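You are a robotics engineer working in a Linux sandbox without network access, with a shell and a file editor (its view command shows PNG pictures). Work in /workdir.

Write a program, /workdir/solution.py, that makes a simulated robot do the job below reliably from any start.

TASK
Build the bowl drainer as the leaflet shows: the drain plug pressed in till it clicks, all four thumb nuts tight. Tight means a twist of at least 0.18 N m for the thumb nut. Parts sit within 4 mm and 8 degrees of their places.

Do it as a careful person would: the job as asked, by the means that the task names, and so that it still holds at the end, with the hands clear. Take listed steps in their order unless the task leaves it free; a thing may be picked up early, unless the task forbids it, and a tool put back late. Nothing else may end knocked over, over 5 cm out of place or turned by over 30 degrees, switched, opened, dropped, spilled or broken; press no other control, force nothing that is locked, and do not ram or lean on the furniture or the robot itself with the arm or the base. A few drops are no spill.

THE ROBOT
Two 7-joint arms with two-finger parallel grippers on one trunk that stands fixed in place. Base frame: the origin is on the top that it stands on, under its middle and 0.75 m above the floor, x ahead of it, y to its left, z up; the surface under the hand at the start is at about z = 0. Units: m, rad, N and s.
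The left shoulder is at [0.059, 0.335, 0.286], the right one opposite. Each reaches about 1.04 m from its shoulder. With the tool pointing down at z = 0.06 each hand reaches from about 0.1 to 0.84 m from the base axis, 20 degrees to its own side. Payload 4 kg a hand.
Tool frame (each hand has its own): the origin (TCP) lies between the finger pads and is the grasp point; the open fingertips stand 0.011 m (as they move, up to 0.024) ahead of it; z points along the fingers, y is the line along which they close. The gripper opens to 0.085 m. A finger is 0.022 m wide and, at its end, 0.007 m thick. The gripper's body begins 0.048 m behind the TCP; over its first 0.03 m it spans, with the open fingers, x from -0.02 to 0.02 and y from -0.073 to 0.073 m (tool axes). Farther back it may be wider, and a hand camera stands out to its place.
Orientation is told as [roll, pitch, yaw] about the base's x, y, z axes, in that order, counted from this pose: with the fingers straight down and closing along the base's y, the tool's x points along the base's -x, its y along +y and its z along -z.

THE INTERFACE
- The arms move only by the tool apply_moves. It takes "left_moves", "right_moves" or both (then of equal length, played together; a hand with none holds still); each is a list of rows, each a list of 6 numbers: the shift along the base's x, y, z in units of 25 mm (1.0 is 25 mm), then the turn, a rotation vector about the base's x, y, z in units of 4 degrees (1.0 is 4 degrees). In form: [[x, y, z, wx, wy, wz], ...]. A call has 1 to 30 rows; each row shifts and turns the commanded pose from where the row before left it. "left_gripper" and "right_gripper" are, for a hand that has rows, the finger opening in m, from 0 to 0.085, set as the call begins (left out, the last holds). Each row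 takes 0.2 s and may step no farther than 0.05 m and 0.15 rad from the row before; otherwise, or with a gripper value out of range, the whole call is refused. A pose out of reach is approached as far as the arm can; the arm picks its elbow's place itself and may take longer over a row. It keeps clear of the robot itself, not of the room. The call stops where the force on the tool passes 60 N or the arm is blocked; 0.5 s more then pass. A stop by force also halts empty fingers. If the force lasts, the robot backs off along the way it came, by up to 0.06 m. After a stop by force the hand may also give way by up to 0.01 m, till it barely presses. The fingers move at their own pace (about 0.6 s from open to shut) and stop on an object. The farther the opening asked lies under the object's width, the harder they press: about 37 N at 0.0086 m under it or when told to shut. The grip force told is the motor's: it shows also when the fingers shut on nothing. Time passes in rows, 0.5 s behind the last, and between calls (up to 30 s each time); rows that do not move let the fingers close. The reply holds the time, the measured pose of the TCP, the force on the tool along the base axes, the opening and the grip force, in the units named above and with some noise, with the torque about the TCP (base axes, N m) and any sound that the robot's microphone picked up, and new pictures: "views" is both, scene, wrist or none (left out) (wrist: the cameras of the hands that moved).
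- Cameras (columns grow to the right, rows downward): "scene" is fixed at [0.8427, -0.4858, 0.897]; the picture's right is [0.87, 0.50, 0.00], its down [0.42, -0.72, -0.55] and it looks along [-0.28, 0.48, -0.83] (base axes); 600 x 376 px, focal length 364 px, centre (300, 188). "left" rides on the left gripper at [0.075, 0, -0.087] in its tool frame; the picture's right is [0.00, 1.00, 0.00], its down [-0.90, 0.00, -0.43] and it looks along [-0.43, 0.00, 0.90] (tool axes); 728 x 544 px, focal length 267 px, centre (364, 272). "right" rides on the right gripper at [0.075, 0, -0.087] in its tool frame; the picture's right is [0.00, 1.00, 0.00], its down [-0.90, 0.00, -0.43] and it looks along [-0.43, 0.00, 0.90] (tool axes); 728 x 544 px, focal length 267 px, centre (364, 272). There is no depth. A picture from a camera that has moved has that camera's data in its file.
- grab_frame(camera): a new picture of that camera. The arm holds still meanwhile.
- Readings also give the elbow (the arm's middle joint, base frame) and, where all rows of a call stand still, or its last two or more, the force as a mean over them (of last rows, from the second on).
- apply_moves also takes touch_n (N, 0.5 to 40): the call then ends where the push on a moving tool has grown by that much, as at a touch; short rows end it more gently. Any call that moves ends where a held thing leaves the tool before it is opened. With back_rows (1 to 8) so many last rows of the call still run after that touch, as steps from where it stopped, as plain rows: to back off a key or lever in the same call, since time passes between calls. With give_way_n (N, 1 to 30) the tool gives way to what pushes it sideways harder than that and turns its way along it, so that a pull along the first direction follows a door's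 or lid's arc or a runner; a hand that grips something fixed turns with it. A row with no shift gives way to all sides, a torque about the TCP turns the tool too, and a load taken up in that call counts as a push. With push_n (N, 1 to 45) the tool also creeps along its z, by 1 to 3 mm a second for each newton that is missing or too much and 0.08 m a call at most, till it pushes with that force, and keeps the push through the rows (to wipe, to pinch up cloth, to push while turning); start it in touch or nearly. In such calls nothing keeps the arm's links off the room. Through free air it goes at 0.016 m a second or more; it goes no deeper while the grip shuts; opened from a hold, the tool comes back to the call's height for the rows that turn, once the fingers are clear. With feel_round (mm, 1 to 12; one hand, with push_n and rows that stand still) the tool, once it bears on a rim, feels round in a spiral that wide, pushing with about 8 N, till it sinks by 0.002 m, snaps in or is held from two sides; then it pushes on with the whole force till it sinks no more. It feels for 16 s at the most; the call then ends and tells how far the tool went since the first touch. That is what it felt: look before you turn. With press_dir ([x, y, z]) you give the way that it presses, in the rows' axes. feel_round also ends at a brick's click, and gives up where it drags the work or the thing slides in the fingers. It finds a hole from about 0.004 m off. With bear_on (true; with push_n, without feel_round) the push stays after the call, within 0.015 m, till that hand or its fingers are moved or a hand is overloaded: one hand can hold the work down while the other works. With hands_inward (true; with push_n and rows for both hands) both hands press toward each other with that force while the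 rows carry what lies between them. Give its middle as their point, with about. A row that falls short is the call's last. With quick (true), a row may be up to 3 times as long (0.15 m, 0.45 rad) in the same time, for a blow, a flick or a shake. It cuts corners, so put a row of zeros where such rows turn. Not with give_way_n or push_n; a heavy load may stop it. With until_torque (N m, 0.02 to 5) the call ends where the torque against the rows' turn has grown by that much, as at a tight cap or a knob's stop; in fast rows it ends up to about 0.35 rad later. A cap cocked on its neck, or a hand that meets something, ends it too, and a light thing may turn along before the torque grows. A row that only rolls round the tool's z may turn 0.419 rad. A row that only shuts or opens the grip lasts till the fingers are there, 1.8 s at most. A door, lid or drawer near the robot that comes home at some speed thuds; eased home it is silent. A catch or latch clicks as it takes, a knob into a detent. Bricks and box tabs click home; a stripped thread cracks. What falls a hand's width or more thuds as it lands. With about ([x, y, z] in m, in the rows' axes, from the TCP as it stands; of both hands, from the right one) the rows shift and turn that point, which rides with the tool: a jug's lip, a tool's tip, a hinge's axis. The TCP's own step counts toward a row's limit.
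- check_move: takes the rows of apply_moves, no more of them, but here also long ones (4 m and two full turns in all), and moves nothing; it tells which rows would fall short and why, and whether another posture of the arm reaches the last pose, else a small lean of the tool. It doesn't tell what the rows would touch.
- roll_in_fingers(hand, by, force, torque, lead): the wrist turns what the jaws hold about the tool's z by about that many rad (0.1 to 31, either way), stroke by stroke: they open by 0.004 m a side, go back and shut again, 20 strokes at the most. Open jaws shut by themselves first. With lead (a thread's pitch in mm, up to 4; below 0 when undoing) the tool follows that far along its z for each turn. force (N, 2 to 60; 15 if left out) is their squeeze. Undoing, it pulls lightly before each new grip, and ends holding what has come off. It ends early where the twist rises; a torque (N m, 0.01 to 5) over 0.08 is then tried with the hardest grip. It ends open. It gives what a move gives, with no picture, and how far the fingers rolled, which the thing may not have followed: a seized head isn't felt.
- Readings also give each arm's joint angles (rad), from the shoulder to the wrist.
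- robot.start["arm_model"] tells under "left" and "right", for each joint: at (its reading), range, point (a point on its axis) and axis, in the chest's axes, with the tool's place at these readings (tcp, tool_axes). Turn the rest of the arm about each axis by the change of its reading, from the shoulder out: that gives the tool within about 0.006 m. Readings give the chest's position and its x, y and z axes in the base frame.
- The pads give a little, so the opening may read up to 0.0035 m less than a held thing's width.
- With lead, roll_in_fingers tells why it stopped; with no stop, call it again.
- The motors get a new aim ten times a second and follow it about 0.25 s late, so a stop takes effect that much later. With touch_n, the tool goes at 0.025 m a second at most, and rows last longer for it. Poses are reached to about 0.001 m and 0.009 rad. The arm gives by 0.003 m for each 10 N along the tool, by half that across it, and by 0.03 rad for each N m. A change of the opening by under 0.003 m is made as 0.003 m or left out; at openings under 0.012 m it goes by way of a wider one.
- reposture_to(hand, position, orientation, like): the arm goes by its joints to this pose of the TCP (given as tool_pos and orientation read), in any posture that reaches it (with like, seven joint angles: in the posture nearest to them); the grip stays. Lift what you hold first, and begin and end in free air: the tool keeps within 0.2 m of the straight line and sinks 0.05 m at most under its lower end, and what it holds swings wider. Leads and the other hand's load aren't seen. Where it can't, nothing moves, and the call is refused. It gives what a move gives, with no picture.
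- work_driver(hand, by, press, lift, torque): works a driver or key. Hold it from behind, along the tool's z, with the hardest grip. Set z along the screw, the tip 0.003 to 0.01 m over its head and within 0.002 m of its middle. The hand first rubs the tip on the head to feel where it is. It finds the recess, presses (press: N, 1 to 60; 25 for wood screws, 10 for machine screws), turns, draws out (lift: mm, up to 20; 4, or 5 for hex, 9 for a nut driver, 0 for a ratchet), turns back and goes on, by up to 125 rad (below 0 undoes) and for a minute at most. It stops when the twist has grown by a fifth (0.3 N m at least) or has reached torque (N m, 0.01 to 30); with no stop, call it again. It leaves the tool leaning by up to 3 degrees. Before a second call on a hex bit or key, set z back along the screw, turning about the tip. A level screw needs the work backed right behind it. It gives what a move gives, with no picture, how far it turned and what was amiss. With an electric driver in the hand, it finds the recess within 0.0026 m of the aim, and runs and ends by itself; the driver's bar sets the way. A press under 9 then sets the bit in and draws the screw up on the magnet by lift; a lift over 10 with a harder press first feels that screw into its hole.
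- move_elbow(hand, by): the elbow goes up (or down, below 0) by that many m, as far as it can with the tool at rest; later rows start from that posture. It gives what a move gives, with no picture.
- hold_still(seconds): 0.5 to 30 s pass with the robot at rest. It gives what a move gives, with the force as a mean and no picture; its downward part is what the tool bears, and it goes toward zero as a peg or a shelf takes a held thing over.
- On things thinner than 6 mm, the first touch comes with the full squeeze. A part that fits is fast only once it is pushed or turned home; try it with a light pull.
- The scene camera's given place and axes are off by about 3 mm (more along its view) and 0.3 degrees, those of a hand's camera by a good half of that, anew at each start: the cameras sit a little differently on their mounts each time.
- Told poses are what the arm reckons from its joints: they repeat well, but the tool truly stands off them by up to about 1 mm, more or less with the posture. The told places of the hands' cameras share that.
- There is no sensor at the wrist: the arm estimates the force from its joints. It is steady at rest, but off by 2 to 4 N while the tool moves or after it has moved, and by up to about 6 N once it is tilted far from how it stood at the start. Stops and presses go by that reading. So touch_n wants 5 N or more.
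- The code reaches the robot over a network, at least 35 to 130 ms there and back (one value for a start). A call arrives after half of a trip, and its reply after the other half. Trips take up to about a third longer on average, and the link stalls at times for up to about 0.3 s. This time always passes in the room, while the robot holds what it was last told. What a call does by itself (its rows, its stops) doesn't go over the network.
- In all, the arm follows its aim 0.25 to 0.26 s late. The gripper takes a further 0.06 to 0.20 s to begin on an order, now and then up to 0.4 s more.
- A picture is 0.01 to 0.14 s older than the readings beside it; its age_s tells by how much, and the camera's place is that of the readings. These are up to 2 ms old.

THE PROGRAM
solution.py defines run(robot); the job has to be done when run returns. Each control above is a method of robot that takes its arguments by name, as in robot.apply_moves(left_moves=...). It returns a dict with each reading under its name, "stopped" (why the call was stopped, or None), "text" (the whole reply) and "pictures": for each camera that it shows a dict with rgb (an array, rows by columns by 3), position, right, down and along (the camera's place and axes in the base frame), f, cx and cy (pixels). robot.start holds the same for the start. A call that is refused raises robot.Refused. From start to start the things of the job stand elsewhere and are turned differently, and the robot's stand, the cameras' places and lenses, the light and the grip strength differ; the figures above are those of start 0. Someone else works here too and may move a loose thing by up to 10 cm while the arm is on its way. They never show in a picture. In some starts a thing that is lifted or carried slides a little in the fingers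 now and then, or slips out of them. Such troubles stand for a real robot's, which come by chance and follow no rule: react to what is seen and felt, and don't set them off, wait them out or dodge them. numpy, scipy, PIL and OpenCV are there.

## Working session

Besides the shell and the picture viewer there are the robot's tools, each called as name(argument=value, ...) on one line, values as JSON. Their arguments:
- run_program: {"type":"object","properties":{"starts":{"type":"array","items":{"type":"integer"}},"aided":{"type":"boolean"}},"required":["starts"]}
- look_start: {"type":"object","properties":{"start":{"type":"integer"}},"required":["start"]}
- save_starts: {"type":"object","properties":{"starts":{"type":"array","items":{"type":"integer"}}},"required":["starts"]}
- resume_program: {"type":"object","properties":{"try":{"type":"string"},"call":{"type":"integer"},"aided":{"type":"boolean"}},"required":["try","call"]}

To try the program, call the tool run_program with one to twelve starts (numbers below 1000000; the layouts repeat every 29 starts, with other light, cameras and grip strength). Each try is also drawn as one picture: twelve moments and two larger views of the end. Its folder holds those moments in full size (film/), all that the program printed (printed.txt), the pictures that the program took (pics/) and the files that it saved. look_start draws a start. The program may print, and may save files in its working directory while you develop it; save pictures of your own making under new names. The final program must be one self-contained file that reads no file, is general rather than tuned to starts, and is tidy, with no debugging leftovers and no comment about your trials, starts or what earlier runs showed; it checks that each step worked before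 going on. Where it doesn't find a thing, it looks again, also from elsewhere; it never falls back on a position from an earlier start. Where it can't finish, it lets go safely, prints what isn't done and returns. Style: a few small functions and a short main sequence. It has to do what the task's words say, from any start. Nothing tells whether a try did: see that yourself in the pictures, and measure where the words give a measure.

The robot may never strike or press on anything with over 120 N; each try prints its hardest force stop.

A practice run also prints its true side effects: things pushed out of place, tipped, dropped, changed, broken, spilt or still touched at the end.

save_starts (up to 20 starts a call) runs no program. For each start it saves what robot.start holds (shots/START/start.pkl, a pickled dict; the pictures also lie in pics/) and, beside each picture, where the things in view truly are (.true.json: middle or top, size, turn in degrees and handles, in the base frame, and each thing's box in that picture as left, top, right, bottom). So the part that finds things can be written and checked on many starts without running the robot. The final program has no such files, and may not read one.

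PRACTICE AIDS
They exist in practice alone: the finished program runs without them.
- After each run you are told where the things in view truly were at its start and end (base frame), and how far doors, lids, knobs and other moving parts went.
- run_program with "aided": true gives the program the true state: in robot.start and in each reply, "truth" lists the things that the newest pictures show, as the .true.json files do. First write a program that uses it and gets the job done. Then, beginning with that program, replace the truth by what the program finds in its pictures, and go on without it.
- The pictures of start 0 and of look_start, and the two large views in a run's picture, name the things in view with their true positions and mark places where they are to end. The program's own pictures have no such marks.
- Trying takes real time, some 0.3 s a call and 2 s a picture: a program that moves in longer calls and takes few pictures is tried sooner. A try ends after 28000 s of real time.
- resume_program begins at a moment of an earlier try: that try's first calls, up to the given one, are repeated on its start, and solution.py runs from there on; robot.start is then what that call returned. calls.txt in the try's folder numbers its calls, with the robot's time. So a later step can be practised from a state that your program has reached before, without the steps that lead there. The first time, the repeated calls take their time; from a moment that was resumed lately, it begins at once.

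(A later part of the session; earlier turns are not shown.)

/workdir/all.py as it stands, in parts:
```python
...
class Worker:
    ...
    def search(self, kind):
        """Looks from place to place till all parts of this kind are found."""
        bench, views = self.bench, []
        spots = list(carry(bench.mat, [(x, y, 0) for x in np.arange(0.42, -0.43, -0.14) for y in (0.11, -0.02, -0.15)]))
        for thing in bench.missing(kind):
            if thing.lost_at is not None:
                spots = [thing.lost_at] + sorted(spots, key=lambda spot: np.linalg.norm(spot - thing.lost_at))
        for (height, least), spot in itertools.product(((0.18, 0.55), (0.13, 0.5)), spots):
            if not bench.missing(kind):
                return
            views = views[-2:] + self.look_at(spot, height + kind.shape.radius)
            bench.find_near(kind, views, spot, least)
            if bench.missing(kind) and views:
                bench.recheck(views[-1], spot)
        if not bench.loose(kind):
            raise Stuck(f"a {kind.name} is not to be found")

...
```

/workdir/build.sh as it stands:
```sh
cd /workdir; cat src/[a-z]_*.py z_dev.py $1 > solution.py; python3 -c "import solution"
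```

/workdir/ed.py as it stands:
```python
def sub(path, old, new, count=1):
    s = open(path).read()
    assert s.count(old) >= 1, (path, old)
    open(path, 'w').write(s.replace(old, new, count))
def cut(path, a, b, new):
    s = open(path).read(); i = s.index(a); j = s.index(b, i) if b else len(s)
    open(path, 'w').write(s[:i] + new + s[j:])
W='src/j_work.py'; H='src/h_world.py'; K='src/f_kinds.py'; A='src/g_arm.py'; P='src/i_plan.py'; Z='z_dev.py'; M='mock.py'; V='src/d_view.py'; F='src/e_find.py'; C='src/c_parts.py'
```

```bash
cd /workdir; sed -n '/===== drop rack leg 7/,/DEV STUCK rack/p' v/o9.txt | grep -v "^#" | cut -c1-200 | sed -n 3,60p; echo; sed -n '/===== drop wire hoop 7/,$p' v/o10.txt | cut -c1-200 | sed -n 8,60p
```

```text
   relocate rack leg q0.82 d[-0.2  0.   0. ] r[0.  0.  0.1] err [-0.   0.1  0.1] tilt 90/90
===== recover rack leg real 93 call 206
   find rack leg [(0.85, [544, -242, 13], 90), (0.85, [544, -242, 13], 90), (0.46, [541, -209, 13], 90), (0.6, [353, -291, 23], 92), (0.58, [344, -229, 13], 90)]
   plan rack leg 4.01 right 
   hold 55.0 [-20.9   0.  119.6] 0.013000000000000001 from 90.0 to 0.0
   relocate rack leg q0.66 d[ 0.4 -0.3 13.8] r[ -3.2 -10.5   0.6] err [-0.  -0.6  7.5] tilt 94/90
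Once more, as the rack leg lies otherwise than it seemed.
===== recover rack leg real 97 call 210
   plan rack leg 3.4 right 
   hold 45.0 [-18.   0. 103.] 0.013000000000000001 from 94.0 to 0.0
   relocate rack leg q0.78 d[ -0.6   0.4 -13.8] r[ 3.2 10.5 -0.6] err [-0.4  0.  -0.4] tilt 90/90
Once more, as the rack leg lies otherwise than it seemed.
===== recover rack leg real 98 call 212
   plan rack leg 4.08 right 
   hold 55.0 [-20.9   0.  119.6] 0.013000000000000001 from 90.0 to 0.0
   relocate rack leg q0.58 d[-0.7 -0.2 -0.2] r[ 0.   0.  -0.2] err [-0.7 -0.1 -0.6] tilt 90/90
   load q0.58 d[ 0.3  0.  -0.8] r[0.5 0.4 0.1] err [-0.6  0.3  0.1] tilt 0/1
   load q0.48 d[6.6 0.1 1.7] r[ 0.7 -0.7  0.3] err [-0.5 -2.7 -6.5] tilt 1/1
   tray drip tray q0.64 d[ 0.4 -0.4 -0. ] r[ 0.  -0.  -0.1] err [ 0.3 -0.2  0.2] tilt 0/0
** HIT load-thing
   lowered d[-0.1  0.1 23.5] r[-0. -0.  0.] F [0 0 0] M [0 0 0] gap 15.3 j7 -0.56
** HIT load-thing
   felt d[-0.1  0.1 23.5] r[-0. -0.  0.] F [0 0 0] M [0 0 0] gap 15.3 j7 -0.56
** HIT load-thing
   pressed d[-0.1  0.1 23.5] r[-0. -0.  0.] F [0 0 0] M [0 0 0] gap 15.3 j7 -0.56
   load q0.58 d[ 0.3  0.  -0.8] r[0.5 0.4 0.1] err [-0.6  0.2  0.2] tilt 0/1
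   load q0.47 d[6.6 0.  1.7] r[ 0.7 -0.7  0.3] err [-0.6 -2.7 -6.4] tilt 1/1
   tray drip tray q0.64 d[ 0.1  0.  -0. ] r[-0.  -0.1 -0.1] err [ 0.3 -0.2  0.2] tilt 0/0
** HIT load-thing
   lowered d[-0.  -0.1 23.5] r[0. 0. 0.] F [0 0 0] M [0 0 0] gap 15.3 j7 -0.56
** HIT load-thing
   felt d[-0.  -0.1 23.5] r[0. 0. 0.] F [0 0 0] M [0 0 0] gap 15.3 j7 -0.56
** HIT load-thing
   pressed d[-0.  -0.1 23.5] r[0. 0. 0.] F [0 0 0] M [0 0 0] gap 15.3 j7 -0.56
   load q0.58 d[ 0.3  0.1 -0.8] r[0.5 0.4 0.1] err [-0.6  0.2  0.2] tilt 0/1
   load q0.50 d[ 5.6  0.2 -4.4] r[0.6 2.6 0.3] err [-0.6 -2.8 -2.2] tilt 2/1
   tray drip tray q0.66 d[ 0. -0.  0.] r[0. 0. 0.] err [ 0.4 -0.2  0.3] tilt 0/0
** HIT load-thing
   lowered d[-0.1 -0.  23.5] r[ 0.  0. -0.] F [0 0 0] M [0 0 0] gap 15.3 j7 -0.56
** HIT load-thing
   felt d[-0.1 -0.  23.5] r[ 0.  0. -0.] F [0 0 0] M [0 0 0] gap 15.3 j7 -0.56
** HIT load-thing
   pressed d[-0.1 -0.  23.5] r[ 0.  0. -0.] F [0 0 0] M [0 0 0] gap 15.3 j7 -0.56
Once more, as the rack leg does not go in.
   load q0.54 d[ 0.2 -0.4 -0.6] r[ 0.2  0.3 -0.2] err [-0.3  0.  -0.3] tilt 90/90
   load q0.63 d[  7.   -0.6 -10. ] r[ 0.3  5.3 -0.2] err [-0.1 -0.4  4.5] tilt 95/90
===== recover rack leg real 104 call 243
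   plan rack leg 4.57 right 
   hold 45.0 [-19.4   0.  124.4] 0.013000000000000001 from 90.0 to 0.0
   relocate rack leg q0.60 d[-1.2 -0.5 -0.3] r[-0.  -0.  -0.4] err [-0.9 -0.4 -1. ] tilt 90/90
Once more, as the fingers missed the rack leg.
===== recover rack leg real 106 call 250
   plan rack leg 5.48 right 
   hold 45.0 [-19.4   0.  104.4] 0.013000000000000001 from 90.0 to 0.0
   relocate rack leg q0.58 d[-12.2 119.5   0.2] r[   0.     0.  -179.3] err [16.6  5.9  0.6] tilt 90/90
Once more, as the rack leg lies otherwise than it seemed.
===== recover rack leg real 109 call 252
   plan rack leg 12.74 right relay

#90 t217.6 [0.1+0.0s] apply {'left_moves': 1, 'left_gripper': 0.03}   
#91 t219.6 [0.0+0.1s] apply {'left_moves': 7, 'touch_n': 9}   
#92 t220.9 [0.0+0.0s] apply {'left_moves': 1, 'left_gripper': 0.0049}   
#93 t222.9 [0.2+0.0s] apply {'left_moves': 7}   
** HIT hand-wire hoop
** HIT hand-wire hoop
#94 t224.8 [0.0+0.4s] apply {'left_moves': 4, 'left_gripper': 0.0337}   
===== recover wire hoop real 79 call 94
#95 t226.5 [0.1+0.0s] apply {'left_moves': 3, 'left_gripper': 0.085}   
#96 t227.7 [0.0+0.3s] apply {'left_moves': 3, 'views': 'wrist'}   
   find wire hoop [(0.37, [463, 282, 39], 6), (0.47, [475, 298, 41], 3)]
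#97 t229.2 [0.9+0.0s] apply {'left_moves': 2, 'left_gripper': 0.085}   
#98 t230.4 [0.0+0.2s] apply {'left_moves': 3, 'views': 'wrist'}   
   find wire hoop []
#99 t232.5 [0.9+0.0s] apply {'left_moves': 5, 'left_gripper': 0.085}   
#100 t233.7 [0.0+0.2s] apply {'left_moves': 3, 'views': 'wrist'}   
   find wire hoop []
#101 t236.0 [2.2+0.0s] apply {'left_moves': 6, 'left_gripper': 0.085}   
#102 t237.2 [0.0+0.4s] apply {'left_moves': 3, 'views': 'wrist'}   
   find wire hoop [(0.34, [692, 315, 40], 0)]
#103 t239.9 [2.7+0.0s] apply {'left_moves': 8, 'left_gripper': 0.085}   
#104 t241.1 [0.0+0.2s] apply {'left_moves': 3, 'views': 'wrist'}   
   find wire hoop []
#105 t244.0 [1.8+0.0s] apply {'left_moves': 9, 'left_gripper': 0.085}   
#106 t245.2 [0.0+0.5s] apply {'left_moves': 3, 'views': 'wrist'}   
   find wire hoop []
#107 t248.1 [4.9+0.1s] apply {'left_moves': 9, 'left_gripper': 0.085}   
#108 t249.3 [0.0+0.4s] apply {'left_moves': 3, 'views': 'wrist'}   
   find wire hoop [(0.33, [689, 318, 48], 16)]
#109 t252.2 [3.1+0.0s] apply {'left_moves': 9, 'left_gripper': 0.085}   
#110 t253.4 [0.0+0.3s] apply {'left_moves': 3, 'views': 'wrist'}   
   find wire hoop [(0.36, [387, 56, 38], 13), (0.41, [387, 64, 39], 13), (0.37, [387, 40, 38], 13), (0.57, [388, 21, 40], 13)]
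   plan wire hoop 10.44 left 
   hold 0.0 [ 0.  0. 31.] 0.013900000000000001 from 13.0 to 0.0
#111 t257.1 [11.7+0.0s] apply {'left_moves': 13, 'left_gripper': 0.085}   
#112 t258.3 [0.0+0.8s] apply {'left_moves': 3, 'views': 'wrist'}   
   relocate wire hoop q0.46 d[-4.7 -1.5  0.3] r[ 0.8  1.3 -0.8] err [-78.4 105.8  -5.7] tilt 15/0
   find wire hoop [(0.45, [385, -53, 40], 12), (0.42, [387, 9, 40], 13), (0.42, [385, -11, 40], 12), (0.43, [386, 20, 39], 11)]
#113 t259.6 [2.3+0.0s] apply {'left_moves': 1, 'left_gripper': 0.03}   
** HIT hand-drip tray
#114 t261.4 [0.0+0.0s] apply {'left_moves': 6, 'touch_n': 9} touch  
#115 t262.6 [0.0+0.0s] apply {'left_moves': 3}   
Once more, as the fingers missed the wire hoop.
===== recover wire hoop real 113 call 115
   plan wire hoop 9.79 left 
   hold 0.0 [ 0.  0. 31.] 0.013900000000000001 from 15.0 to 0.0
#116 t268.9 [12.6+0.1s] apply {'left_moves': 26, 'left_gripper': 0.085}   
#117 t270.3 [0.0+0.6s] apply {'left_moves': 4, 'views': 'wrist'}   
   relocate wire hoop q0.50 d[ 0.2  0.6 -0.1] r[-0.1 -1.1 -0.2] err [-78.8 106.5  -5.7] tilt 13/0
   find wire hoop [(0.52, [383, 53, 40], 13), (0.4, [386, 95, 41], 8), (0.51, [385, 90, 40], 11), (0.48, [385, 75, 40], 11), (0.49, [385, 67, 40], 11), (0.48, [383, 38, 40], 13), (0.45, [383, 16, 40],
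#118 t271.6 [4.4+0.0s] apply {'left_moves': 1, 'left_gripper': 0.03}   
** HIT hand-drip tray
#119 t273.6 [0.0+0.1s] apply {'left_moves': 7, 'touch_n': 9} touch  
```

```bash
cd /workdir; python3 - <<'EOF'
from ed import *
sub(W,'''        for (height, least), spot in itertools.product(((0.18, 0.55), (0.13, 0.5)), spots):
''','''        looks = [(spot, 0.18, 0.55 if rank < 3 else 0.65) for rank, spot in enumerate(spots)] + [(spot, 0.13, 0.5) for spot in spots]
        for spot, height, least in looks:
''')
EOF
sh build.sh z_odd2.py
```

```text
(no output)
```

run_program(starts=[13,27], aided=true)

```text
start 13: the program ran to its end; ended at 760 s after 295 calls; force stops 0; side effects: none; picture: runs/013_start13/film.png
truly, at the start (base frame, m): drip tray middle [0.412, -0.05, 0.021], turned 90.0 degrees; wire hoop middle [0.367, 0.155, 0.04], turned 86.0 degrees; wire hoop middle [0.367, 0.205, 0.04], turned 90.0 degrees; wire hoop middle [0.367, 0.255, 0.04], turned 94.0 degrees; rack leg middle [0.522, -0.383, 0.013], turned -86.0 degrees; rack leg middle [0.572, -0.383, 0.013], turned -86.0 degrees; rack leg middle [0.544, -0.178, 0.013], turned -86.0 degrees; rack leg middle [0.592, -0.178, 0.013], turned -86.0 degrees; wire shelf middle [0.402, -0.36, 0.012], turned 92.0 degrees; side rail middle [0.544, 0.02, 0.013], turned 178.0 degrees; side rail middle [0.592, 0.02, 0.013], turned -178.0 degrees; spoon holder middle [0.508, 0.18, 0.041], turned 98.0 degrees; cross divider middle [0.622, 0.249, 0.048], turned 53.0 degrees; drain plug middle [0.617, 0.33, 0.017], turned -18.0 degrees; thumb nut middle [0.463, 0.396, 0.012], turned -69.0 degrees; thumb nut middle [0.525, 0.381, 0.014], turned 97.0 degrees
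truly, at the end (base frame, m): drip tray middle [0.41, -0.047, 0.021], turned 90.0 degrees; wire hoop middle [0.41, -0.03, 0.046], turned 90.0 degrees; wire hoop middle [0.298, 0.187, 0.035], turned 83.0 degrees; wire hoop middle [0.617, 0.188, 0.04], turned 85.0 degrees; rack leg middle [0.522, -0.383, 0.013], turned -79.0 degrees; rack leg middle [0.572, -0.383, 0.013], turned -79.0 degrees; rack leg middle [0.346, -0.187, 0.089], turned -180.0 degrees; rack leg middle [0.474, -0.187, 0.089], turned -180.0 degrees; wire shelf middle [0.402, -0.36, 0.012], turned 92.0 degrees; side rail middle [0.544, 0.02, 0.013], turned 178.0 degrees; side rail middle [0.591, 0.02, 0.013], turned -179.0 degrees; spoon holder middle [0.374, 0.076, 0.047], turned -90.0 degrees; cross divider middle [0.375, 0.076, 0.058], turned 180.0 degrees; drain plug middle [0.454, 0.076, 0.027], turned 18.0 degrees; thumb nut middle [0.463, 0.396, 0.011], turned -70.0 degrees; thumb nut middle [0.525, 0.381, 0.014], turned 97.0 degrees
oves': 5, 'touch_n': 9}   @ p[591, -172, 35] q[-0.21, 0.96, -0.29, 1.53, -0.55, 0.77, 2.03] sw15 lee96
#284 t736.9 [0.0+2.3s] apply {'right_moves': 1, 'right_gripper': 0.004}   @ p[591, -172, 35] q[-0.21, 0.96, -0.29, 1.53, -0.55, 0.77, 2.03] sw15 lee96
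#285 t737.9 [0.0+3.2s] move_ {'hand': 'right', 'by': 0.0169}   @ p[591, -172, 35] q[-0.17, 0.96, -0.23, 1.53, -0.61, 0.8, 2.08] sw12 lee96
#286 t743.4 [0.1+11.5s] apply {'right_moves': 24}   @ p[346, -209, 155] q[-0.2, 0.6, 0.32, 2.29, -1.05, 1.25, -0.17] sw-10 lee115
#287 t744.6 [0.0+11.1s] apply {'right_moves': 3, 'views': 'wrist'}   @ p[346, -210, 155] q[-0.2, 0.6, 0.32, 2.29, -1.05, 1.25, -0.17] sw-9 lee115
   load q0.73 d[-0.   0.3  0.1] r[-0.1 -0.1  0.1] err [0.3 1.1 0.4] tilt 0/0
   load q0.77 d[-0.3  0.3  1.3] r[-0.1 -2.3  0.1] err [ 0.3 -0.7 -0.1] tilt 3/0
   tray drip tray q0.64 d[0.2 0.8 0.2] r[ 0.1 -0.1 -0.1] err [-0.1  0.2  0.2] tilt 0/0
#288 t745.7 [0.1+2.0s] apply {'right_moves': 2}   @ p[347, -209, 141] q[-0.2, 0.64, 0.31, 2.3, -1.08, 1.22, -0.13] sw-10 lee115
#289 t748.5 [0.0+6.3s] apply {'right_moves': 11, 'touch_n': 7}   @ p[346, -209, 113] q[-0.22, 0.74, 0.29, 2.31, -1.12, 1.19, -0.02] sw-10 lee113
   lowered d[-0.2  0.  -0. ] r[ 0.3 -0.   0. ] F [-2.   1.6  6.1] M [100.   0. -30.] gap 12.9 j7 -0.02
#290 t750.1 [0.0+5.8s] apply {'right_moves': 5, 'push_n': 15}   @ p[346, -209, 113] q[-0.22, 0.74, 0.29, 2.31, -1.13, 1.19, -0.02] sw-10 lee113
   pressed d[-0.3  0.1 -0.1] r[ 0.3 -0.1  0. ] F [-2.4 -0.6 14.6] M [ 80.  30. -10.] gap 12.9 j7 -0.02
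#291 t752.3 [0.0+6.9s] apply {'right_moves': 2, 'right_gripper': 0.0239, 'views': 'wrist'}   @ p[346, -209, 113] q[-0.23, 0.74, 0.29, 2.31, -1.13, 1.19, -0.02] sw-10 lee113
#292 t753.7 [0.0+3.2s] apply {'right_moves': 4, 'views': 'wrist'}   @ p[345, -209, 129] q[-0.22, 0.68, 0.3, 2.31, -1.09, 1.2, -0.08] sw-10 lee114
   tray drip tray q0.65 d[-0.3  0.  -0.1] r[ 0.1 -0.   0. ] err [-0.3  1.2  0.2] tilt 0/0
   inspect rack leg q0.57 d[-0.1 -1.7  1. ] r[-2.3  0.2  1.1] err [0.4 2.2 0.6] tilt 2/0
DEV DONE rack leg
#293 t757.6 [0.2+4.0s] apply {'right_moves': 15}   @ p[408, -614, 360] q[-0.04, 0.44, 1.05, 1.32, -0.38, 1.59, -2.1] sw-29 lee123
#294 t759.2 [0.0+1.6s] move_ {'hand': 'right', 'by': 0.029}   @ p[408, -614, 360] q[-0.26, 0.35, 0.65, 1.31, -0.21, 1.54, -2.26] sw-16 lee123
#295 t760.2 [0.0+1.1s] apply {'right_moves': 2}   @ p[406, -614, 360] q[-0.26, 0.35, 0.65, 1.32, -0.21, 1.54, -2.26] sw-16 lee123
END real 1509 in calls 1283 calls 295 pics 83

start 27: the program ran to its end; ended at 1000 s after 380 calls; force stops 0; side effects: none; picture: runs/013_start27/film.png
truly, at the start (base frame, m): drip tray middle [0.473, -0.098, 0.021], turned 135.0 degrees; wire hoop middle [0.296, 0.014, 0.04], turned 131.0 degrees; wire hoop middle [0.26, 0.049, 0.04], turned 135.0 degrees; wire hoop middle [0.225, 0.084, 0.04], turned 139.0 degrees; rack leg middle [0.787, -0.255, 0.013], turned -40.0 degrees; rack leg middle [0.822, -0.219, 0.013], turned -40.0 degrees; rack leg middle [0.657, -0.095, 0.013], turned -40.0 degrees; rack leg middle [0.691, -0.061, 0.013], turned -40.0 degrees; wire shelf middle [0.697, -0.323, 0.012], turned 135.0 degrees; side rail middle [0.516, 0.045, 0.013], turned -137.0 degrees; side rail middle [0.55, 0.079, 0.013],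 turned -133.0 degrees; spoon holder middle [0.207, 0.197, 0.041], turned 111.0 degrees; cross divider middle [0.499, 0.209, 0.046], turned -112.0 degrees; drain plug middle [0.209, 0.299, 0.014], turned -114.0 degrees; thumb nut middle [0.251, 0.247, 0.014], turned -8.0 degrees; thumb nut middle [0.309, 0.283, 0.014], turned 24.0 degrees
truly, at the end (base frame, m): drip tray middle [0.473, -0.095, 0.021], turned 135.0 degrees; wire hoop middle [0.298, 0.002, 0.04], turned 116.0 degrees; wire hoop middle [0.461, -0.083, 0.046], turned 135.0 degrees; wire hoop middle [0.498, -0.121, 0.046], turned 135.0 degrees; rack leg middle [0.787, -0.255, 0.013], turned -39.0 degrees; rack leg middle [0.822, -0.219, 0.013], turned -39.0 degrees; rack leg middle [0.657, -0.095, 0.013], turned -39.0 degrees; rack leg middle [0.691, -0.061, 0.013], turned -39.0 degrees; wire shelf middle [0.697, -0.323, 0.012], turned 135.0 degrees; side rail middle [0.516, 0.044, 0.013], turned -136.0 degrees; side rail middle [0.552, 0.076, 0.013], turned -132.0 degrees; spoon holder middle [0.362, -0.032, 0.047], turned 45.0 degrees; cross divider middle [0.318, 0.058, 0.028], turned 66.0 degrees; drain plug middle [0.339, 0.169, 0.02], turned 91.0 degrees; thumb nut middle [0.351, 0.195, 0.014], turned -90.0 degrees; thumb nut middle [0.309, 0.283, 0.014], turned 24.0 degrees
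y q0.73 d[0.2 0.1 0.3] r[0. 0. 0.] err [ 0.6  0.  -0.4] tilt 0/0
#371 t976.0 [0.2+4.8s] apply {'left_moves': 7, 'views': 'wrist', 'touch_n': 9}   @ p[362, -35, 100] q[1.04, 0.62, 0.24, 1.73, -0.19, 0.8, 0.06] sw8 lee371
   load q0.52 d[0.4 0.6 0.1] r[-0.3 -0.   0.4] err [ 0.6 -0.3 -0.5] tilt 0/179
   load q0.51 d[0.3 0.6 0.9] r[-0.4  0.9  0.2] err [ 0.1  0.2 -1.3] tilt 1/179
   tray drip tray q0.73 d[-0.  -0.1  0. ] r[-0.1  0.   0. ] err [ 0.6 -0.  -0.3] tilt 0/0
#372 t977.0 [0.2+1.6s] apply {'left_moves': 1}   @ p[363, -34, 98] q[1.04, 0.63, 0.24, 1.72, -0.19, 0.81, 0.07] sw8 lee370
#373 t978.7 [0.0+3.9s] apply {'left_moves': 8, 'touch_n': 7} stopped in row 6 (left hand): the force on the tool changed by as much as was asked  @ p[361, -35, 93] q[1.03, 0.64, 0.23, 1.73, -0.19, 0.8, 0.07] sw7 lee369
   lowered d[-0.6 -0.5 12.5] r[-0.1  0.3 -0.2] F [-0.5  0.3 -0.1] M [ -30. -130.   30.] gap 51.9 j7 0.07
#374 t985.3 [0.0+22.2s] apply {'left_moves': 3, 'push_n': 15, 'feel_round': 4} stopped in row 3 (left hand): it sank and bears again, or is held from two sides the left tool went since the first touch: [0.001, 0.0032, -0.0122] @ p[362, -32, 81] q[1.02, 0.65, 0.22, 1.76, -0.19, 0.74, 0.07] sw7 lee368
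   felt d[0.5 2.2 0.3] r[-0.8 -0.4  0.1] F [ 0.1 -0.3  0.2] M [170.  20. -50.] gap 51.9 j7 0.07
#375 t986.9 [0.0+4.8s] apply {'left_moves': 5, 'push_n': 15}   @ p[362, -32, 81] q[1.02, 0.65, 0.22, 1.76, -0.19, 0.73, 0.07] sw7 lee368
   pressed d[0.6 2.1 0.2] r[-0.8 -0.5 -0. ] F [-2.7  3.4 14.1] M [240.  50. -90.] gap 51.9 j7 0.07
#376 t988.5 [0.0+4.7s] apply {'left_moves': 2, 'left_gripper': 0.0629, 'views': 'wrist'}   @ p[362, -32, 81] q[1.02, 0.65, 0.22, 1.76, -0.19, 0.73, 0.07] sw7 lee368
#377 t990.4 [0.0+3.2s] apply {'left_moves': 6, 'views': 'wrist'}   @ p[363, -32, 130] q[1.03, 0.57, 0.24, 1.71, -0.16, 0.86, 0.04] sw7 lee378
   tray drip tray q0.71 d[-0.3  1.9  0.2] r[-0.   0.  -0.3] err [ 0.3 -0.1 -0.1] tilt 0/0
   inspect spoon holder q0.45 d[-0.4  0.7 -1.1] r[0.3 0.  0.6] err [-0.4  0.2 -1.6] tilt 0/180
DEV DONE spoon holder
#378 t997.1 [0.4+6.5s] apply {'left_moves': 29}   @ p[410, 614, 359] q[0.05, 0.54, 1.3, 1.31, -0.51, 1.66, -1.99] sw41 lee424
#379 t999.3 [0.0+2.6s] move_ {'hand': 'left', 'by': 0.0498}   @ p[410, 614, 359] q[-0.27, 0.36, 0.63, 1.3, -0.21, 1.54, -2.27] sw15 lee424
#380 t1000.2 [0.0+1.0s] apply {'left_moves': 2}   @ p[410, 615, 359] q[-0.27, 0.36, 0.63, 1.3, -0.21, 1.54, -2.26] sw16 lee424
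END real 1924 in calls 1641 calls 380 pics 89
```

```bash
cd /workdir; for r in runs/013_start13 runs/013_start27; do echo == $r; grep -E "^=====|DEV|Once|hold |END|Error|relocate|gone|plan " $r/printed.txt | cut -c1-150 | head -150; done
```

```text
== runs/013_start13
===== drop wire hoop 0 0.6 real 223 call 29
   plan wire hoop 2.44 left 
   relocate wire hoop q0.77 d[ 0.4 -0.2 -0.2] r[0.  0.  0.3] err [-0.5 -0.1 -0.2] tilt 0/0
===== recover wire hoop real 296 call 39
   plan wire hoop 0.52 left 
   hold 0.0 [ 0.  0. 27.] 0.013900000000000001 from 0.0 to 0.0
   relocate wire hoop q0.86 d[0.2 0.  0. ] r[ 0. -0. -0.] err [ 0.1 -0.4 -0.2] tilt 0/0
DEV DONE wire hoop
===== drop wire hoop 5 0 real 353 call 53
   plan wire hoop 2.45 left 
   relocate wire hoop q0.77 d[ 0.6 -0.3 -0. ] r[-0.  -0.   0.1] err [-0.3 -0.1 -0.1] tilt 0/0
===== recover wire hoop real 379 call 60
DEV STUCK wire hoop DEV long search
===== drop wire hoop 7 0 real 539 call 86
   plan wire hoop 1.41 left 
   relocate wire hoop q0.65 d[ 0.8 -0.2  0.5] r[ 0.  -0.  -0.1] err [-0.1 -0.1  0.4] tilt 0/0
===== recover wire hoop real 564 call 93
DEV STUCK wire hoop DEV long search
===== drop drain plug 7 0 real 717 call 119
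   plan drain plug 0.04 left 
   relocate drain plug q0.67 d[1.1 0.1 1. ] r[-0.  -0.   0.2] err [ 0.4  0.1 -0.6] tilt 0/0
===== recover drain plug real 753 call 127
   plan drain plug 2.2 left 
   hold 30.0 [-9.9  0.  32.2] 0.0286 from 94.0 to 0.0
   relocate drain plug q0.47 d[-0.3 -0.1 -0.1] r[-0.  0.  0.] err [-0.3 -0.5  0.3] tilt 94/94
DEV DONE drain plug
===== drop spoon holder 6 0 real 830 call 143
   plan spoon holder 0.06 left 
   relocate spoon holder q0.89 d[ 0.4 -0.1  0.2] r[ 0. -0.  0.] err [-0.1 -0.1  0. ] tilt 0/0
===== recover spoon holder real 854 call 151
   plan spoon holder 6.33 left relay
   hold 60.0 [-9.4  0.  63.4] 0.0516 from 90.0 to 0.0
   relocate spoon holder q0.84 d[-0.2 -0.2  0.4] r[0.  0.  0.2] err [ 0.2 -0.1  0. ] tilt 90/90
===== recover spoon holder real 921 call 166
   plan spoon holder 0.53 left 
   hold 10.0 [-1.9  0.  68.6] 0.0516 from 0.0 to 0.0
   relocate spoon holder q0.70 d[0.3 0.4 0.7] r[-0.   0.   0.2] err [ 0.4 -0.2  0.4] tilt 0/0
DEV DONE spoon holder
===== drop cross divider 5 0 real 1002 call 180
   plan cross divider 0.07 left 
   relocate cross divider q0.89 d[-0.1 -0.   0. ] r[0.  0.  0.2] err [-0.4 -0.7 -0.8] tilt 0/0
===== recover cross divider real 1021 call 187
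   plan cross divider 4.21 left relay
   hold 45.0 [22.2 22.2 67.3] 0.003 from 90.0 to 0.0
   relocate cross divider q0.88 d[ 0.1  1.  -1.2] r[-0.  -0.  -0.2] err [-0.8 -0.   0.9] tilt 90/90
===== recover cross divider real 1091 call 201
   plan cross divider 0.28 left 
   hold 0.0 [12.  12.  94.4] 0.003 from 0.0 to 0.0
   relocate cross divider q0.74 d[-0.8  0.2 -1. ] r[-0.   0.   1.2] err [-0.2  0.4 -1.1] tilt 0/0
DEV DONE cross divider
===== drop rack leg 7 0 real 1142 call 214
   plan rack leg 2.26 left 
   relocate rack leg q0.83 d[ 0.6 -1.5  0.2] r[ 0.  -0.   0.1] err [-0.2  0.  -0.7] tilt 90/90
===== recover rack leg real 1174 call 223
   plan rack leg 2.44 left 
   hold 45.0 [-19.4   0.  104.4] 0.013000000000000001 from 90.0 to 0.0
   relocate rack leg q0.82 d[ 1.  -1.2 -0.2] r[-0.  -0.  -0.1] err [-0.3 -0.  -0.5] tilt 90/90
DEV DONE rack leg
===== drop rack leg 10 0 real 1288 call 250
   plan rack leg 2.46 left 
   relocate rack leg q0.82 d[ 1.  -1.5  0.1] r[-0.   0.   0.1] err [-0.2 -0.  -0.4] tilt 90/90
===== recover rack leg real 1317 call 258
   plan rack leg 6.3 left relay
   hold 90.0 [-21.5   0.   20. ] 0.013000000000000001 from 90.0 to 90.0
   relocate rack leg q0.77 d[-0.1  0.6 -0.5] r[ 1.6 -1.4  0.1] err [-0.4  0.7 -2.2] tilt 90/90
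===== recover rack leg real 1412 call 274
   plan rack leg 1.69 right 
   hold 55.0 [-22.5   0.  100.8] 0.013000000000000001 from 90.0 to 0.0
   relocate rack leg q0.86 d[-0.8  2.  -0.1] r[0.  0.  0.4] err [-0.7  1.4 -0.5] tilt 90/90
DEV DONE rack leg
END real 1509 in calls 1283 calls 295 pics 83
== runs/013_start27
===== upset thumb nut 0.0 5.501947744973931 real 224 call 21
   relocate thumb nut q0.75 d[-0.7  0.6  0.2] r[0.  0.  0.4] err [ 131.  -144.1   -0.2] tilt 0/0
===== upset thumb nut -1.0 1.8006412587995708 real 324 call 36
   relocate thumb nut q0.45 d[-1.8  1.6  0.1] r[-0.  -0.  -2.2] err [ 50.  -97.4   4.3] tilt 90/0
===== recover thumb nut real 387 call 49
   plan thumb nut 0.32 right 
   hold 0.0 [ 0.   0.  29.6] 0.0252 from 0.0 to 0.0
   relocate thumb nut q0.64 d[-0.4  0.2 16.1] r[177.9  27.5  -0. ] err [  95.8 -133.2   -0. ] tilt 180/0
Once more, as the thumb nut lies otherwise than it seemed.
===== recover thumb nut real 435 call 59
   plan thumb nut 12.15 left relay
   hold 135.0 [-14.1  -5.8 -10.7] 0.0252 from 180.0 to 90.0
   relocate thumb nut q0.72 d[  0.3  -0.2 -16.1] r[  93.  -154.1   -0. ] err [  96.  -133.3   -0.1] tilt 0/0
Once more, as the thumb nut lies otherwise than it seemed.
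===== recover thumb nut real 480 call 68
   plan thumb nut 0.32 right 
   hold 0.0 [ 0.   0.  29.6] 0.0252 from 0.0 to 0.0
   relocate thumb nut q0.64 d[-0.1  0.3 16.1] r[-177.5  -30.     0. ] err [  95.9 -133.     0. ] tilt 180/0
Once more, as the thumb nut lies otherwise than it seemed.
===== recover thumb nut real 512 call 76
   plan thumb nut 12.09 left relay
   hold 135.0 [-14.1  -5.8 -10.7] 0.0252 from 180.0 to 90.0
   relocate thumb nut q0.71 d[-0.3 -0.9 -0. ] r[-0.   0.  -0.8] err [  95.6 -133.9    0. ] tilt 180/0
===== recover thumb nut real 600 call 94
   plan thumb nut 6.79 left relay
   hold 25.0 [-9.8 -4.1 32.7] 0.0252 from 90.0 to 0.0
   relocate thumb nut q0.66 d[-2.7 -0.2 -0.1] r[ 0.   0.  -1.2] err [  90.8 -112.7    4.1] tilt 90/0
Once more, as the fingers missed the thumb nut.
===== recover thumb nut real 632 call 100
   plan thumb nut 6.39 left relay
   hold 45.0 [-16.4  -6.8  27.7] 0.0252 from 90.0 to 0.0
   relocate thumb nut q0.51 d[-1.7 -0.3  0.1] r[ 0.  -0.   2.4] err [  89.5 -113.     4.1] tilt 90/0
===== recover thumb nut real 683 call 112
   plan thumb nut 0.32 right 
   hold 0.0 [ 0.   0.  29.6] 0.0252 from 0.0 to 0.0
   relocate thumb nut q0.78 d[ 0.5  0.3 -0.3] r[ -0.    0.  -21.2] err [ 51.6 -42.4  -0.3] tilt 0/0
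DEV DONE thumb nut
===== drop wire hoop 0 -0.6 real 734 call 125
   plan wire hoop 1.93 right 
   relocate wire hoop q0.84 d[0.4 0.5 0.9] r[-0.   0.   0.3] err [ 0.7  0.2 -0.1] tilt 0/0
===== recover wire hoop real 768 call 134
   plan wire hoop 0.49 right 
   hold 0.0 [ 0.  0. 27.] 0.013900000000000001 from 0.0 to 0.0
   relocate wire hoop q0.82 d[-0.1 -0.1 -0. ] r[-0.  -0.   0.1] err [-0.3  0.6  0. ] tilt 0/0
DEV DONE wire hoop
===== drop thumb nut 6 0 real 828 call 149
   plan thumb nut 0.02 right 
   relocate thumb nut q0.80 d[0.1 0.1 0.2] r[-0.1  0.1 -0.3] err [ 51.1 -42.2  -0.4] tilt 0/0
===== recover thumb nut real 852 call 156
   plan thumb nut 3.43 right 
   hold 0.0 [ 0.   0.  29.6] 0.0252 from 4.0 to 0.0
   relocate thumb nut q0.77 d[-1.8  2.2 -2.9] r[2.3 2.6 0.4] err [ 200.4 -197.2    2.4] tilt 2/0
DEV DONE thumb nut
===== drop thumb nut 5 0 real 895 call 168
   plan thumb nut 0.03 right 
   relocate thumb nut q0.78 d[-0.4 -0.4  0.7] r[-0.  -0.   0.1] err [ 0.4  0.2 -0.1] tilt 0/0
===== recover thumb nut real 920 call 175
   plan thumb nut 0.02 right 
   hold 0.0 [ 0.   0.  29.6] 0.0252 from 0.0 to 0.0
   relocate thumb nut q0.81 d[-0.5  0.3 -0.2] r[ 0. -0. -0.] err [-0.3  0.4 -0.4] tilt 0/0
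DEV DONE thumb nut
===== upset drain plug -0.06 6.602720732740789 real 956 call 187
   relocate drain plug q0.69 d[-0.5  0.8  0.8] r[ 0.   0.  -4.2] err [1.1 2.  0.1] tilt 94/94
===== upset drain plug -1.0 5.56852778557561 real 1033 call 202
   relocate drain plug q0.67 d[1.  3.9 0. ] r[-0.   0.  -1.3] err [0.8 0.2 0.3] tilt 94/94
Once more, as the fingers missed the drain plug.
===== upset drain plug -1.0 9.150845676244309 real 1095 call 213
   relocate drain plug q0.64 d[-0.1 -0.1 -0.1] r[0.  0.  0.4] err [0.7 0.2 0.2] tilt 94/94
Once more, as the fingers missed the drain plug.
===== upset drain plug -1.0 13.364110547573757 real 1122 call 218
   relocate drain plug q0.66 d[ 0.2 -0.1 -0. ] r[-0. -0. -0.] err [0.9 0.1 0.2] tilt 94/94
Once more, as the fingers missed the drain plug.
DEV STUCK drain plug the same step went wrong too often
===== drop thumb nut 0 1.0 real 1141 call 223
   plan thumb nut 0.02 right 
   relocate thumb nut q0.81 d[0.4 0.5 0.5] r[-0.  -0.1 -0.1] err [-0.1  0.5 -0.4] tilt 0/0
===== recover thumb nut real 1173 call 234
   plan thumb nut 5.43 right relay
   hold 45.0 [-16.4  -6.8  27.7] 0.0252 from 90.0 to 0.0
   relocate thumb nut q0.53 d[-0.3  0.1 -0.1] r[ 25.5 -37.1  -0.7] err [-0.2 -0.1 -0.8] tilt 90/90
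Once more, as the thumb nut slipped out of the fingers.
===== recover thumb nut real 1214 call 244
   plan thumb nut 0.02 right 
   hold 0.0 [ 0.   0.  29.6] 0.0252 from 0.0 to 0.0
   relocate thumb nut q0.80 d[-0.2  0.8 -0.2] r[-0.  -0.   0.5] err [ 0.2  0.  -0.4] tilt 0/0
DEV DONE thumb nut
===== drop wire hoop 9 0 real 1260 call 257
   plan wire hoop 0.52 right 
   relocate wire hoop q0.64 d[-0.7 -0.4  1.1] r[ 0.   0.  -0.2] err [0.3 0.8 0.5] tilt 0/0
===== recover wire hoop real 1282 call 264
   plan wire hoop 0.53 right 
   hold 0.0 [ 0.  0. 29.] 0.013900000000000001 from 1.0 to 0.0
   relocate wire hoop q0.63 d[2.2 1.8 1.9] r[-2.5  2.8  0.1] err [4.2 2.9 1.4] tilt 4/0
DEV DONE wire hoop
===== drop cross divider 8 0 real 1397 call 281
   plan cross divider 0.35 left 
   relocate cross divider q0.69 d[-2.  -0.9 -1.3] r[-0.1  0.  -0.2] err [-1.9 -1.  -2.5] tilt 15/14
===== recover cross divider real 1444 call 292
DEV STUCK cross divider DEV long search
===== upset spoon holder 0.0 6.056320676115139 real 1644 call 318
   relocate spoon holder q0.61 d[-0.9 -0.1  0. ] r[ 0.  -0.   0.4] err [ 0.1  0.4 -0.6] tilt 0/0
===== upset spoon holder -1.0 5.525878096934243 real 1724 call 336
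   relocate spoon holder q0.85 d[ 4.3 -0.6  0. ] r[ 0.  -0.   1.9] err [ 0.3  0.3 -0.2] tilt 90/90
===== recover spoon holder real 1787 call 349
   plan spoon holder 13.53 left relay
   hold 135.0 [-7.6  0.  27.4] 0.0516 from 180.0 to 90.0
   relocate spoon holder q0.72 d[-0.5 -0.   0. ] r[-0. -0.  0.] err [-0.5  0.  -0.1] tilt 180/180
Once more, as the fingers missed the spoon holder.
===== recover spoon holder real 1816 call 358
   plan spoon holder 12.5 left relay
   hold 135.0 [-7.6  0.  27.4] 0.0516 from 180.0 to 90.0
   relocate spoon holder q0.61 d[  0.4  -0.1 -69.5] r[ -42.9 -174.8   -0. ] err [-0.  -0.1 -0.1] tilt 0/180
Once more, as the spoon holder lies otherwise than it seemed.
===== recover spoon holder real 1830 call 362
   plan spoon holder 0.01 left 
   hold 0.0 [ 0.   0.  68.8] 0.0516 from 0.0 to 0.0
   relocate spoon holder q0.61 d[0.4 0.1 0. ] r[-0.   0.   0.2] err [ 0.4  0.1 -0.1] tilt 0/180
DEV DONE spoon holder
END real 1924 in calls 1641 calls 380 pics 89
```

```bash
cd /workdir; r=runs/013_start13; sed -n '/===== drop wire hoop 5/,/===== drop drain/p' $r/printed.txt | grep -vE "^#.*(left|right)_gripper': 0.085|move_" | sed -E "s/ q\[.*//; s/\[[0-9.]+\+[0-9.]+s\] //" | cut -c1-260 | head -70; grep -E "^   (found|leaflet|mat)" $r/printed.txt | cut -c1-70
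```

```text
===== drop wire hoop 5 0 real 353 call 53
   plan wire hoop 2.45 left 
#55 t156.3 apply {'left_moves': 3, 'views': 'wrist'}   @ p[369, 205, 115]
   relocate wire hoop q0.77 d[ 0.6 -0.3 -0. ] r[-0.  -0.   0.1] err [-0.3 -0.1 -0.1] tilt 0/0
#56 t157.7 apply {'left_moves': 1, 'left_gripper': 0.022}   @ p[371, 204, 115]
#57 t161.9 apply {'left_moves': 18, 'touch_n': 9}   @ p[371, 205, 35]
#58 t163.0 apply {'left_moves': 1, 'left_gripper': 0.0049}   @ p[371, 205, 35]
#59 t164.8 apply {'left_moves': 5}   @ p[447, 195, 123]
#60 t166.1 apply {'left_moves': 4, 'left_gripper': 0.0341}   @ p[521, 185, 122]
===== recover wire hoop real 379 call 60
#62 t169.3 apply {'left_moves': 3, 'views': 'wrist'}   @ p[483, 185, 149]
   find wire hoop []
#64 t172.5 apply {'left_moves': 3, 'views': 'wrist'}   @ p[453, 230, 150]
   find wire hoop [(0.34, [425, 188, 39], 0), (0.34, [425, 188, 39], 0)]
#66 t177.8 apply {'left_moves': 3, 'views': 'wrist'}   @ p[453, 90, 150]
   find wire hoop [(0.33, [376, 76, 26], 94), (0.34, [368, 75, 16], 94)]
#68 t185.8 apply {'left_moves': 3, 'views': 'wrist'}   @ p[583, 230, 150]
   find wire hoop [(0.33, [641, 290, 34], 0)]
#70 t189.9 apply {'left_moves': 3, 'views': 'wrist'}   @ p[583, 90, 150]
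   find wire hoop [(0.32, [638, 46, 45], 15)]
#72 t199.2 apply {'left_moves': 3, 'views': 'wrist'}   @ p[323, 231, 149]
   find wire hoop [(0.37, [340, 97, 47], 16)]
#74 t206.2 apply {'left_moves': 3, 'views': 'wrist'}   @ p[323, 91, 150]
   find wire hoop [(0.44, [338, 81, 38], 13), (0.4, [337, -28, 38], 18), (0.38, [337, -36, 39], 16)]
#76 t215.8 apply {'left_moves': 3, 'views': 'wrist'}   @ p[453, 371, 150]
   find wire hoop []
#78 t223.6 apply {'left_moves': 3, 'views': 'wrist'}   @ p[584, 370, 150]
   find wire hoop [(0.31, [641, 349, 34], 0)]
#80 t229.5 apply {'left_moves': 3, 'views': 'wrist'}   @ p[453, -49, 150]
   find wire hoop [(0.37, [503, -97, 40], 0), (0.31, [370, 71, 12], 89), (0.37, [503, -97, 40], 0)]
#82 t236.5 apply {'left_moves': 3, 'views': 'wrist'}   @ p[343, 337, 150]
   find wire hoop []
#84 t242.1 apply {'left_moves': 3, 'views': 'wrist'}   @ p[589, -30, 150]
   find wire hoop [(0.3, [640, -44, 34], 0), (0.33, [639, -142, 34], 0), (0.31, [639, -119, 34], 0)]
#86 t248.7 apply {'left_moves': 3, 'views': 'wrist'}   @ p[328, -30, 150]
   find wire hoop [(0.48, [373, 73, 28], 97)]
DEV STUCK wire hoop DEV long search
===== drop wire hoop 7 0 real 539 call 86
   plan wire hoop 1.41 left 
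#88 t256.6 apply {'left_moves': 5, 'views': 'wrist'}   @ p[370, 255, 63]
   relocate wire hoop q0.65 d[ 0.8 -0.2  0.5] r[ 0.  -0.  -0.1] err [-0.1 -0.1  0.4] tilt 0/0
#89 t258.0 apply {'left_moves': 1, 'left_gripper': 0.03}   @ p[370, 255, 63]
#90 t260.0 apply {'left_moves': 7, 'touch_n': 9}   @ p[371, 255, 35]
#91 t261.2 apply {'left_moves': 1, 'left_gripper': 0.0049}   @ p[371, 255, 35]
#92 t264.1 apply {'left_moves': 7}   @ p[514, 198, 123]
#93 t265.4 apply {'left_moves': 4, 'left_gripper': 0.0341}   @ p[562, 153, 122]
===== recover wire hoop real 564 call 93
#95 t269.0 apply {'left_moves': 3, 'views': 'wrist'}   @ p[523, 153, 150]
   find wire hoop [(0.34, [617, 190, 40], 6)]
#97 t273.0 apply {'left_moves': 3, 'views': 'wrist'}   @ p[583, 91, 151]
   find wire hoop []
#99 t277.9 apply {'left_moves': 3, 'views': 'wrist'}   @ p[453, 90, 149]
   find wire hoop [(0.31, [375, 77, 24], 91), (0.33, [377, 77, 23], 91)]
#101 t286.9 apply {'left_moves': 3, 'views': 'wrist'}   @ p[583, 232, 150]
   find wire hoop [(0.39, [638, 296, 40], 6), (0.3, [640, 303, 34], 0)]
#103 t294.0 apply {'left_moves': 3, 'views': 'wrist'}   @ p[453, 230, 149]
   find wire hoop [(0.39, [641, 288, 34], 0), (0.35, [641, 219, 34], 0), (0.34, [641, 249, 34], 0)]
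#105 t300.8 apply {'left_moves': 3, 'views': 'wrist'}   @ p[323, 91, 150]
   find wire hoop [(0.56, [341, 76, 41], 8)]
#107 t308.9 apply {'left_moves': 3, 'views': 'wrist'}   @ p[588, -31, 150]
   find wire hoop [(0.32, [639, -162, 34], 0), (0.33, [639, -145, 34], 0), (0.34, [639, -127, 34], 0), (0.33, [639, -111, 34], 0), (0.3, [639, -41, 34], 0), (0.3, [639, -37, 34], 0), (0.31, [640, -99, 40], 2)]
#109 t315.2 apply {'left_moves': 3, 'views': 'wrist'}   @ p[458, -31, 149]
   find wire hoop [(0.32, [639, -164, 34], 0), (0.32, [639, -145, 34], 0), (0.32, [640, -100, 40], 2), (0.31, [640, -93, 40], 2), (0.32, [373, 74, 25], 95)]
#111 t322.8 apply {'left_moves': 3, 'views': 'wrist'}   @ p[328, 250, 150]
   find wire hoop []
#113 t328.7 apply {'left_moves': 3, 'views': 'wrist'}   @ p[588, 389, 151]
   find wire hoop [(0.3, [608, 380, 40], 0)]
#115 t332.5 apply {'left_moves': 3, 'views': 'wrist'}   @ p[458, 390, 149]
   find wire hoop []
#117 t339.4 apply {'left_moves': 3, 'views': 'wrist'}   @ p[327, -31, 150]
   leaflet [  0. 193.] -0.0
   mat [471.3 -49.4   0. ] 90.0
   found drip tray [411.  -49.6  20.9] err [-1.   0.4 -0.1] tilt 0/0
   found wire shelf [ 400.7 -359.4   12.8] err [-1.3  0.6  0.8] tilt 0
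   found spoon holder [507.6 180.   40.8] err [-0.4  0.  -0.2] tilt 0/
   found wire hoop [366.1 205.1  39.9] err [-0.9  0.1 -0.1] tilt 0/0
   found wire hoop [366.1 255.1  39.9] err [-0.9  0.1 -0.1] tilt 0/0
   found wire hoop [366.2 155.2  40. ] err [-0.8  0.2  0. ] tilt 0/0
   found rack leg [ 591.3 -176.5   12.1] err [-0.7  1.5 -0.9] tilt 90/
   found rack leg [ 571.1 -381.6   12.1] err [-0.9  1.4 -0.9] tilt 90/
   found rack leg [ 520.9 -381.7   12. ] err [-1.1  1.3 -1. ] tilt 90/
   found rack leg [ 543.  -176.5   12.5] err [-1.   1.5 -0.5] tilt 90/
   found side rail [543.6  20.1  12.2] err [-0.4  0.1 -0.8] tilt 0/0
   found side rail [591.6  20.2  12.2] err [-0.4  0.2 -0.8] tilt 0/0
   found thumb nut [462.4 395.4  11.7] err [-0.6 -0.6 -0.3] tilt 44/45
   found thumb nut [637.7  75.6  11.2] err [ 112.7 -305.4   -2.8] tilt
   found thumb nut [524.5 380.9  13.6] err [-0.5 -0.1 -0.4] tilt 0/0
   found thumb nut [499.4 305.2  13.7] err [-25.6 -75.8  -0.3] tilt 0/
   found cross divider [621.7 248.3  47.2] err [-0.3 -0.7 -0.8] tilt 0
   found drain plug [616.3 330.   15.4] err [-0.7 -0.  -1.6] tilt 0/0
```

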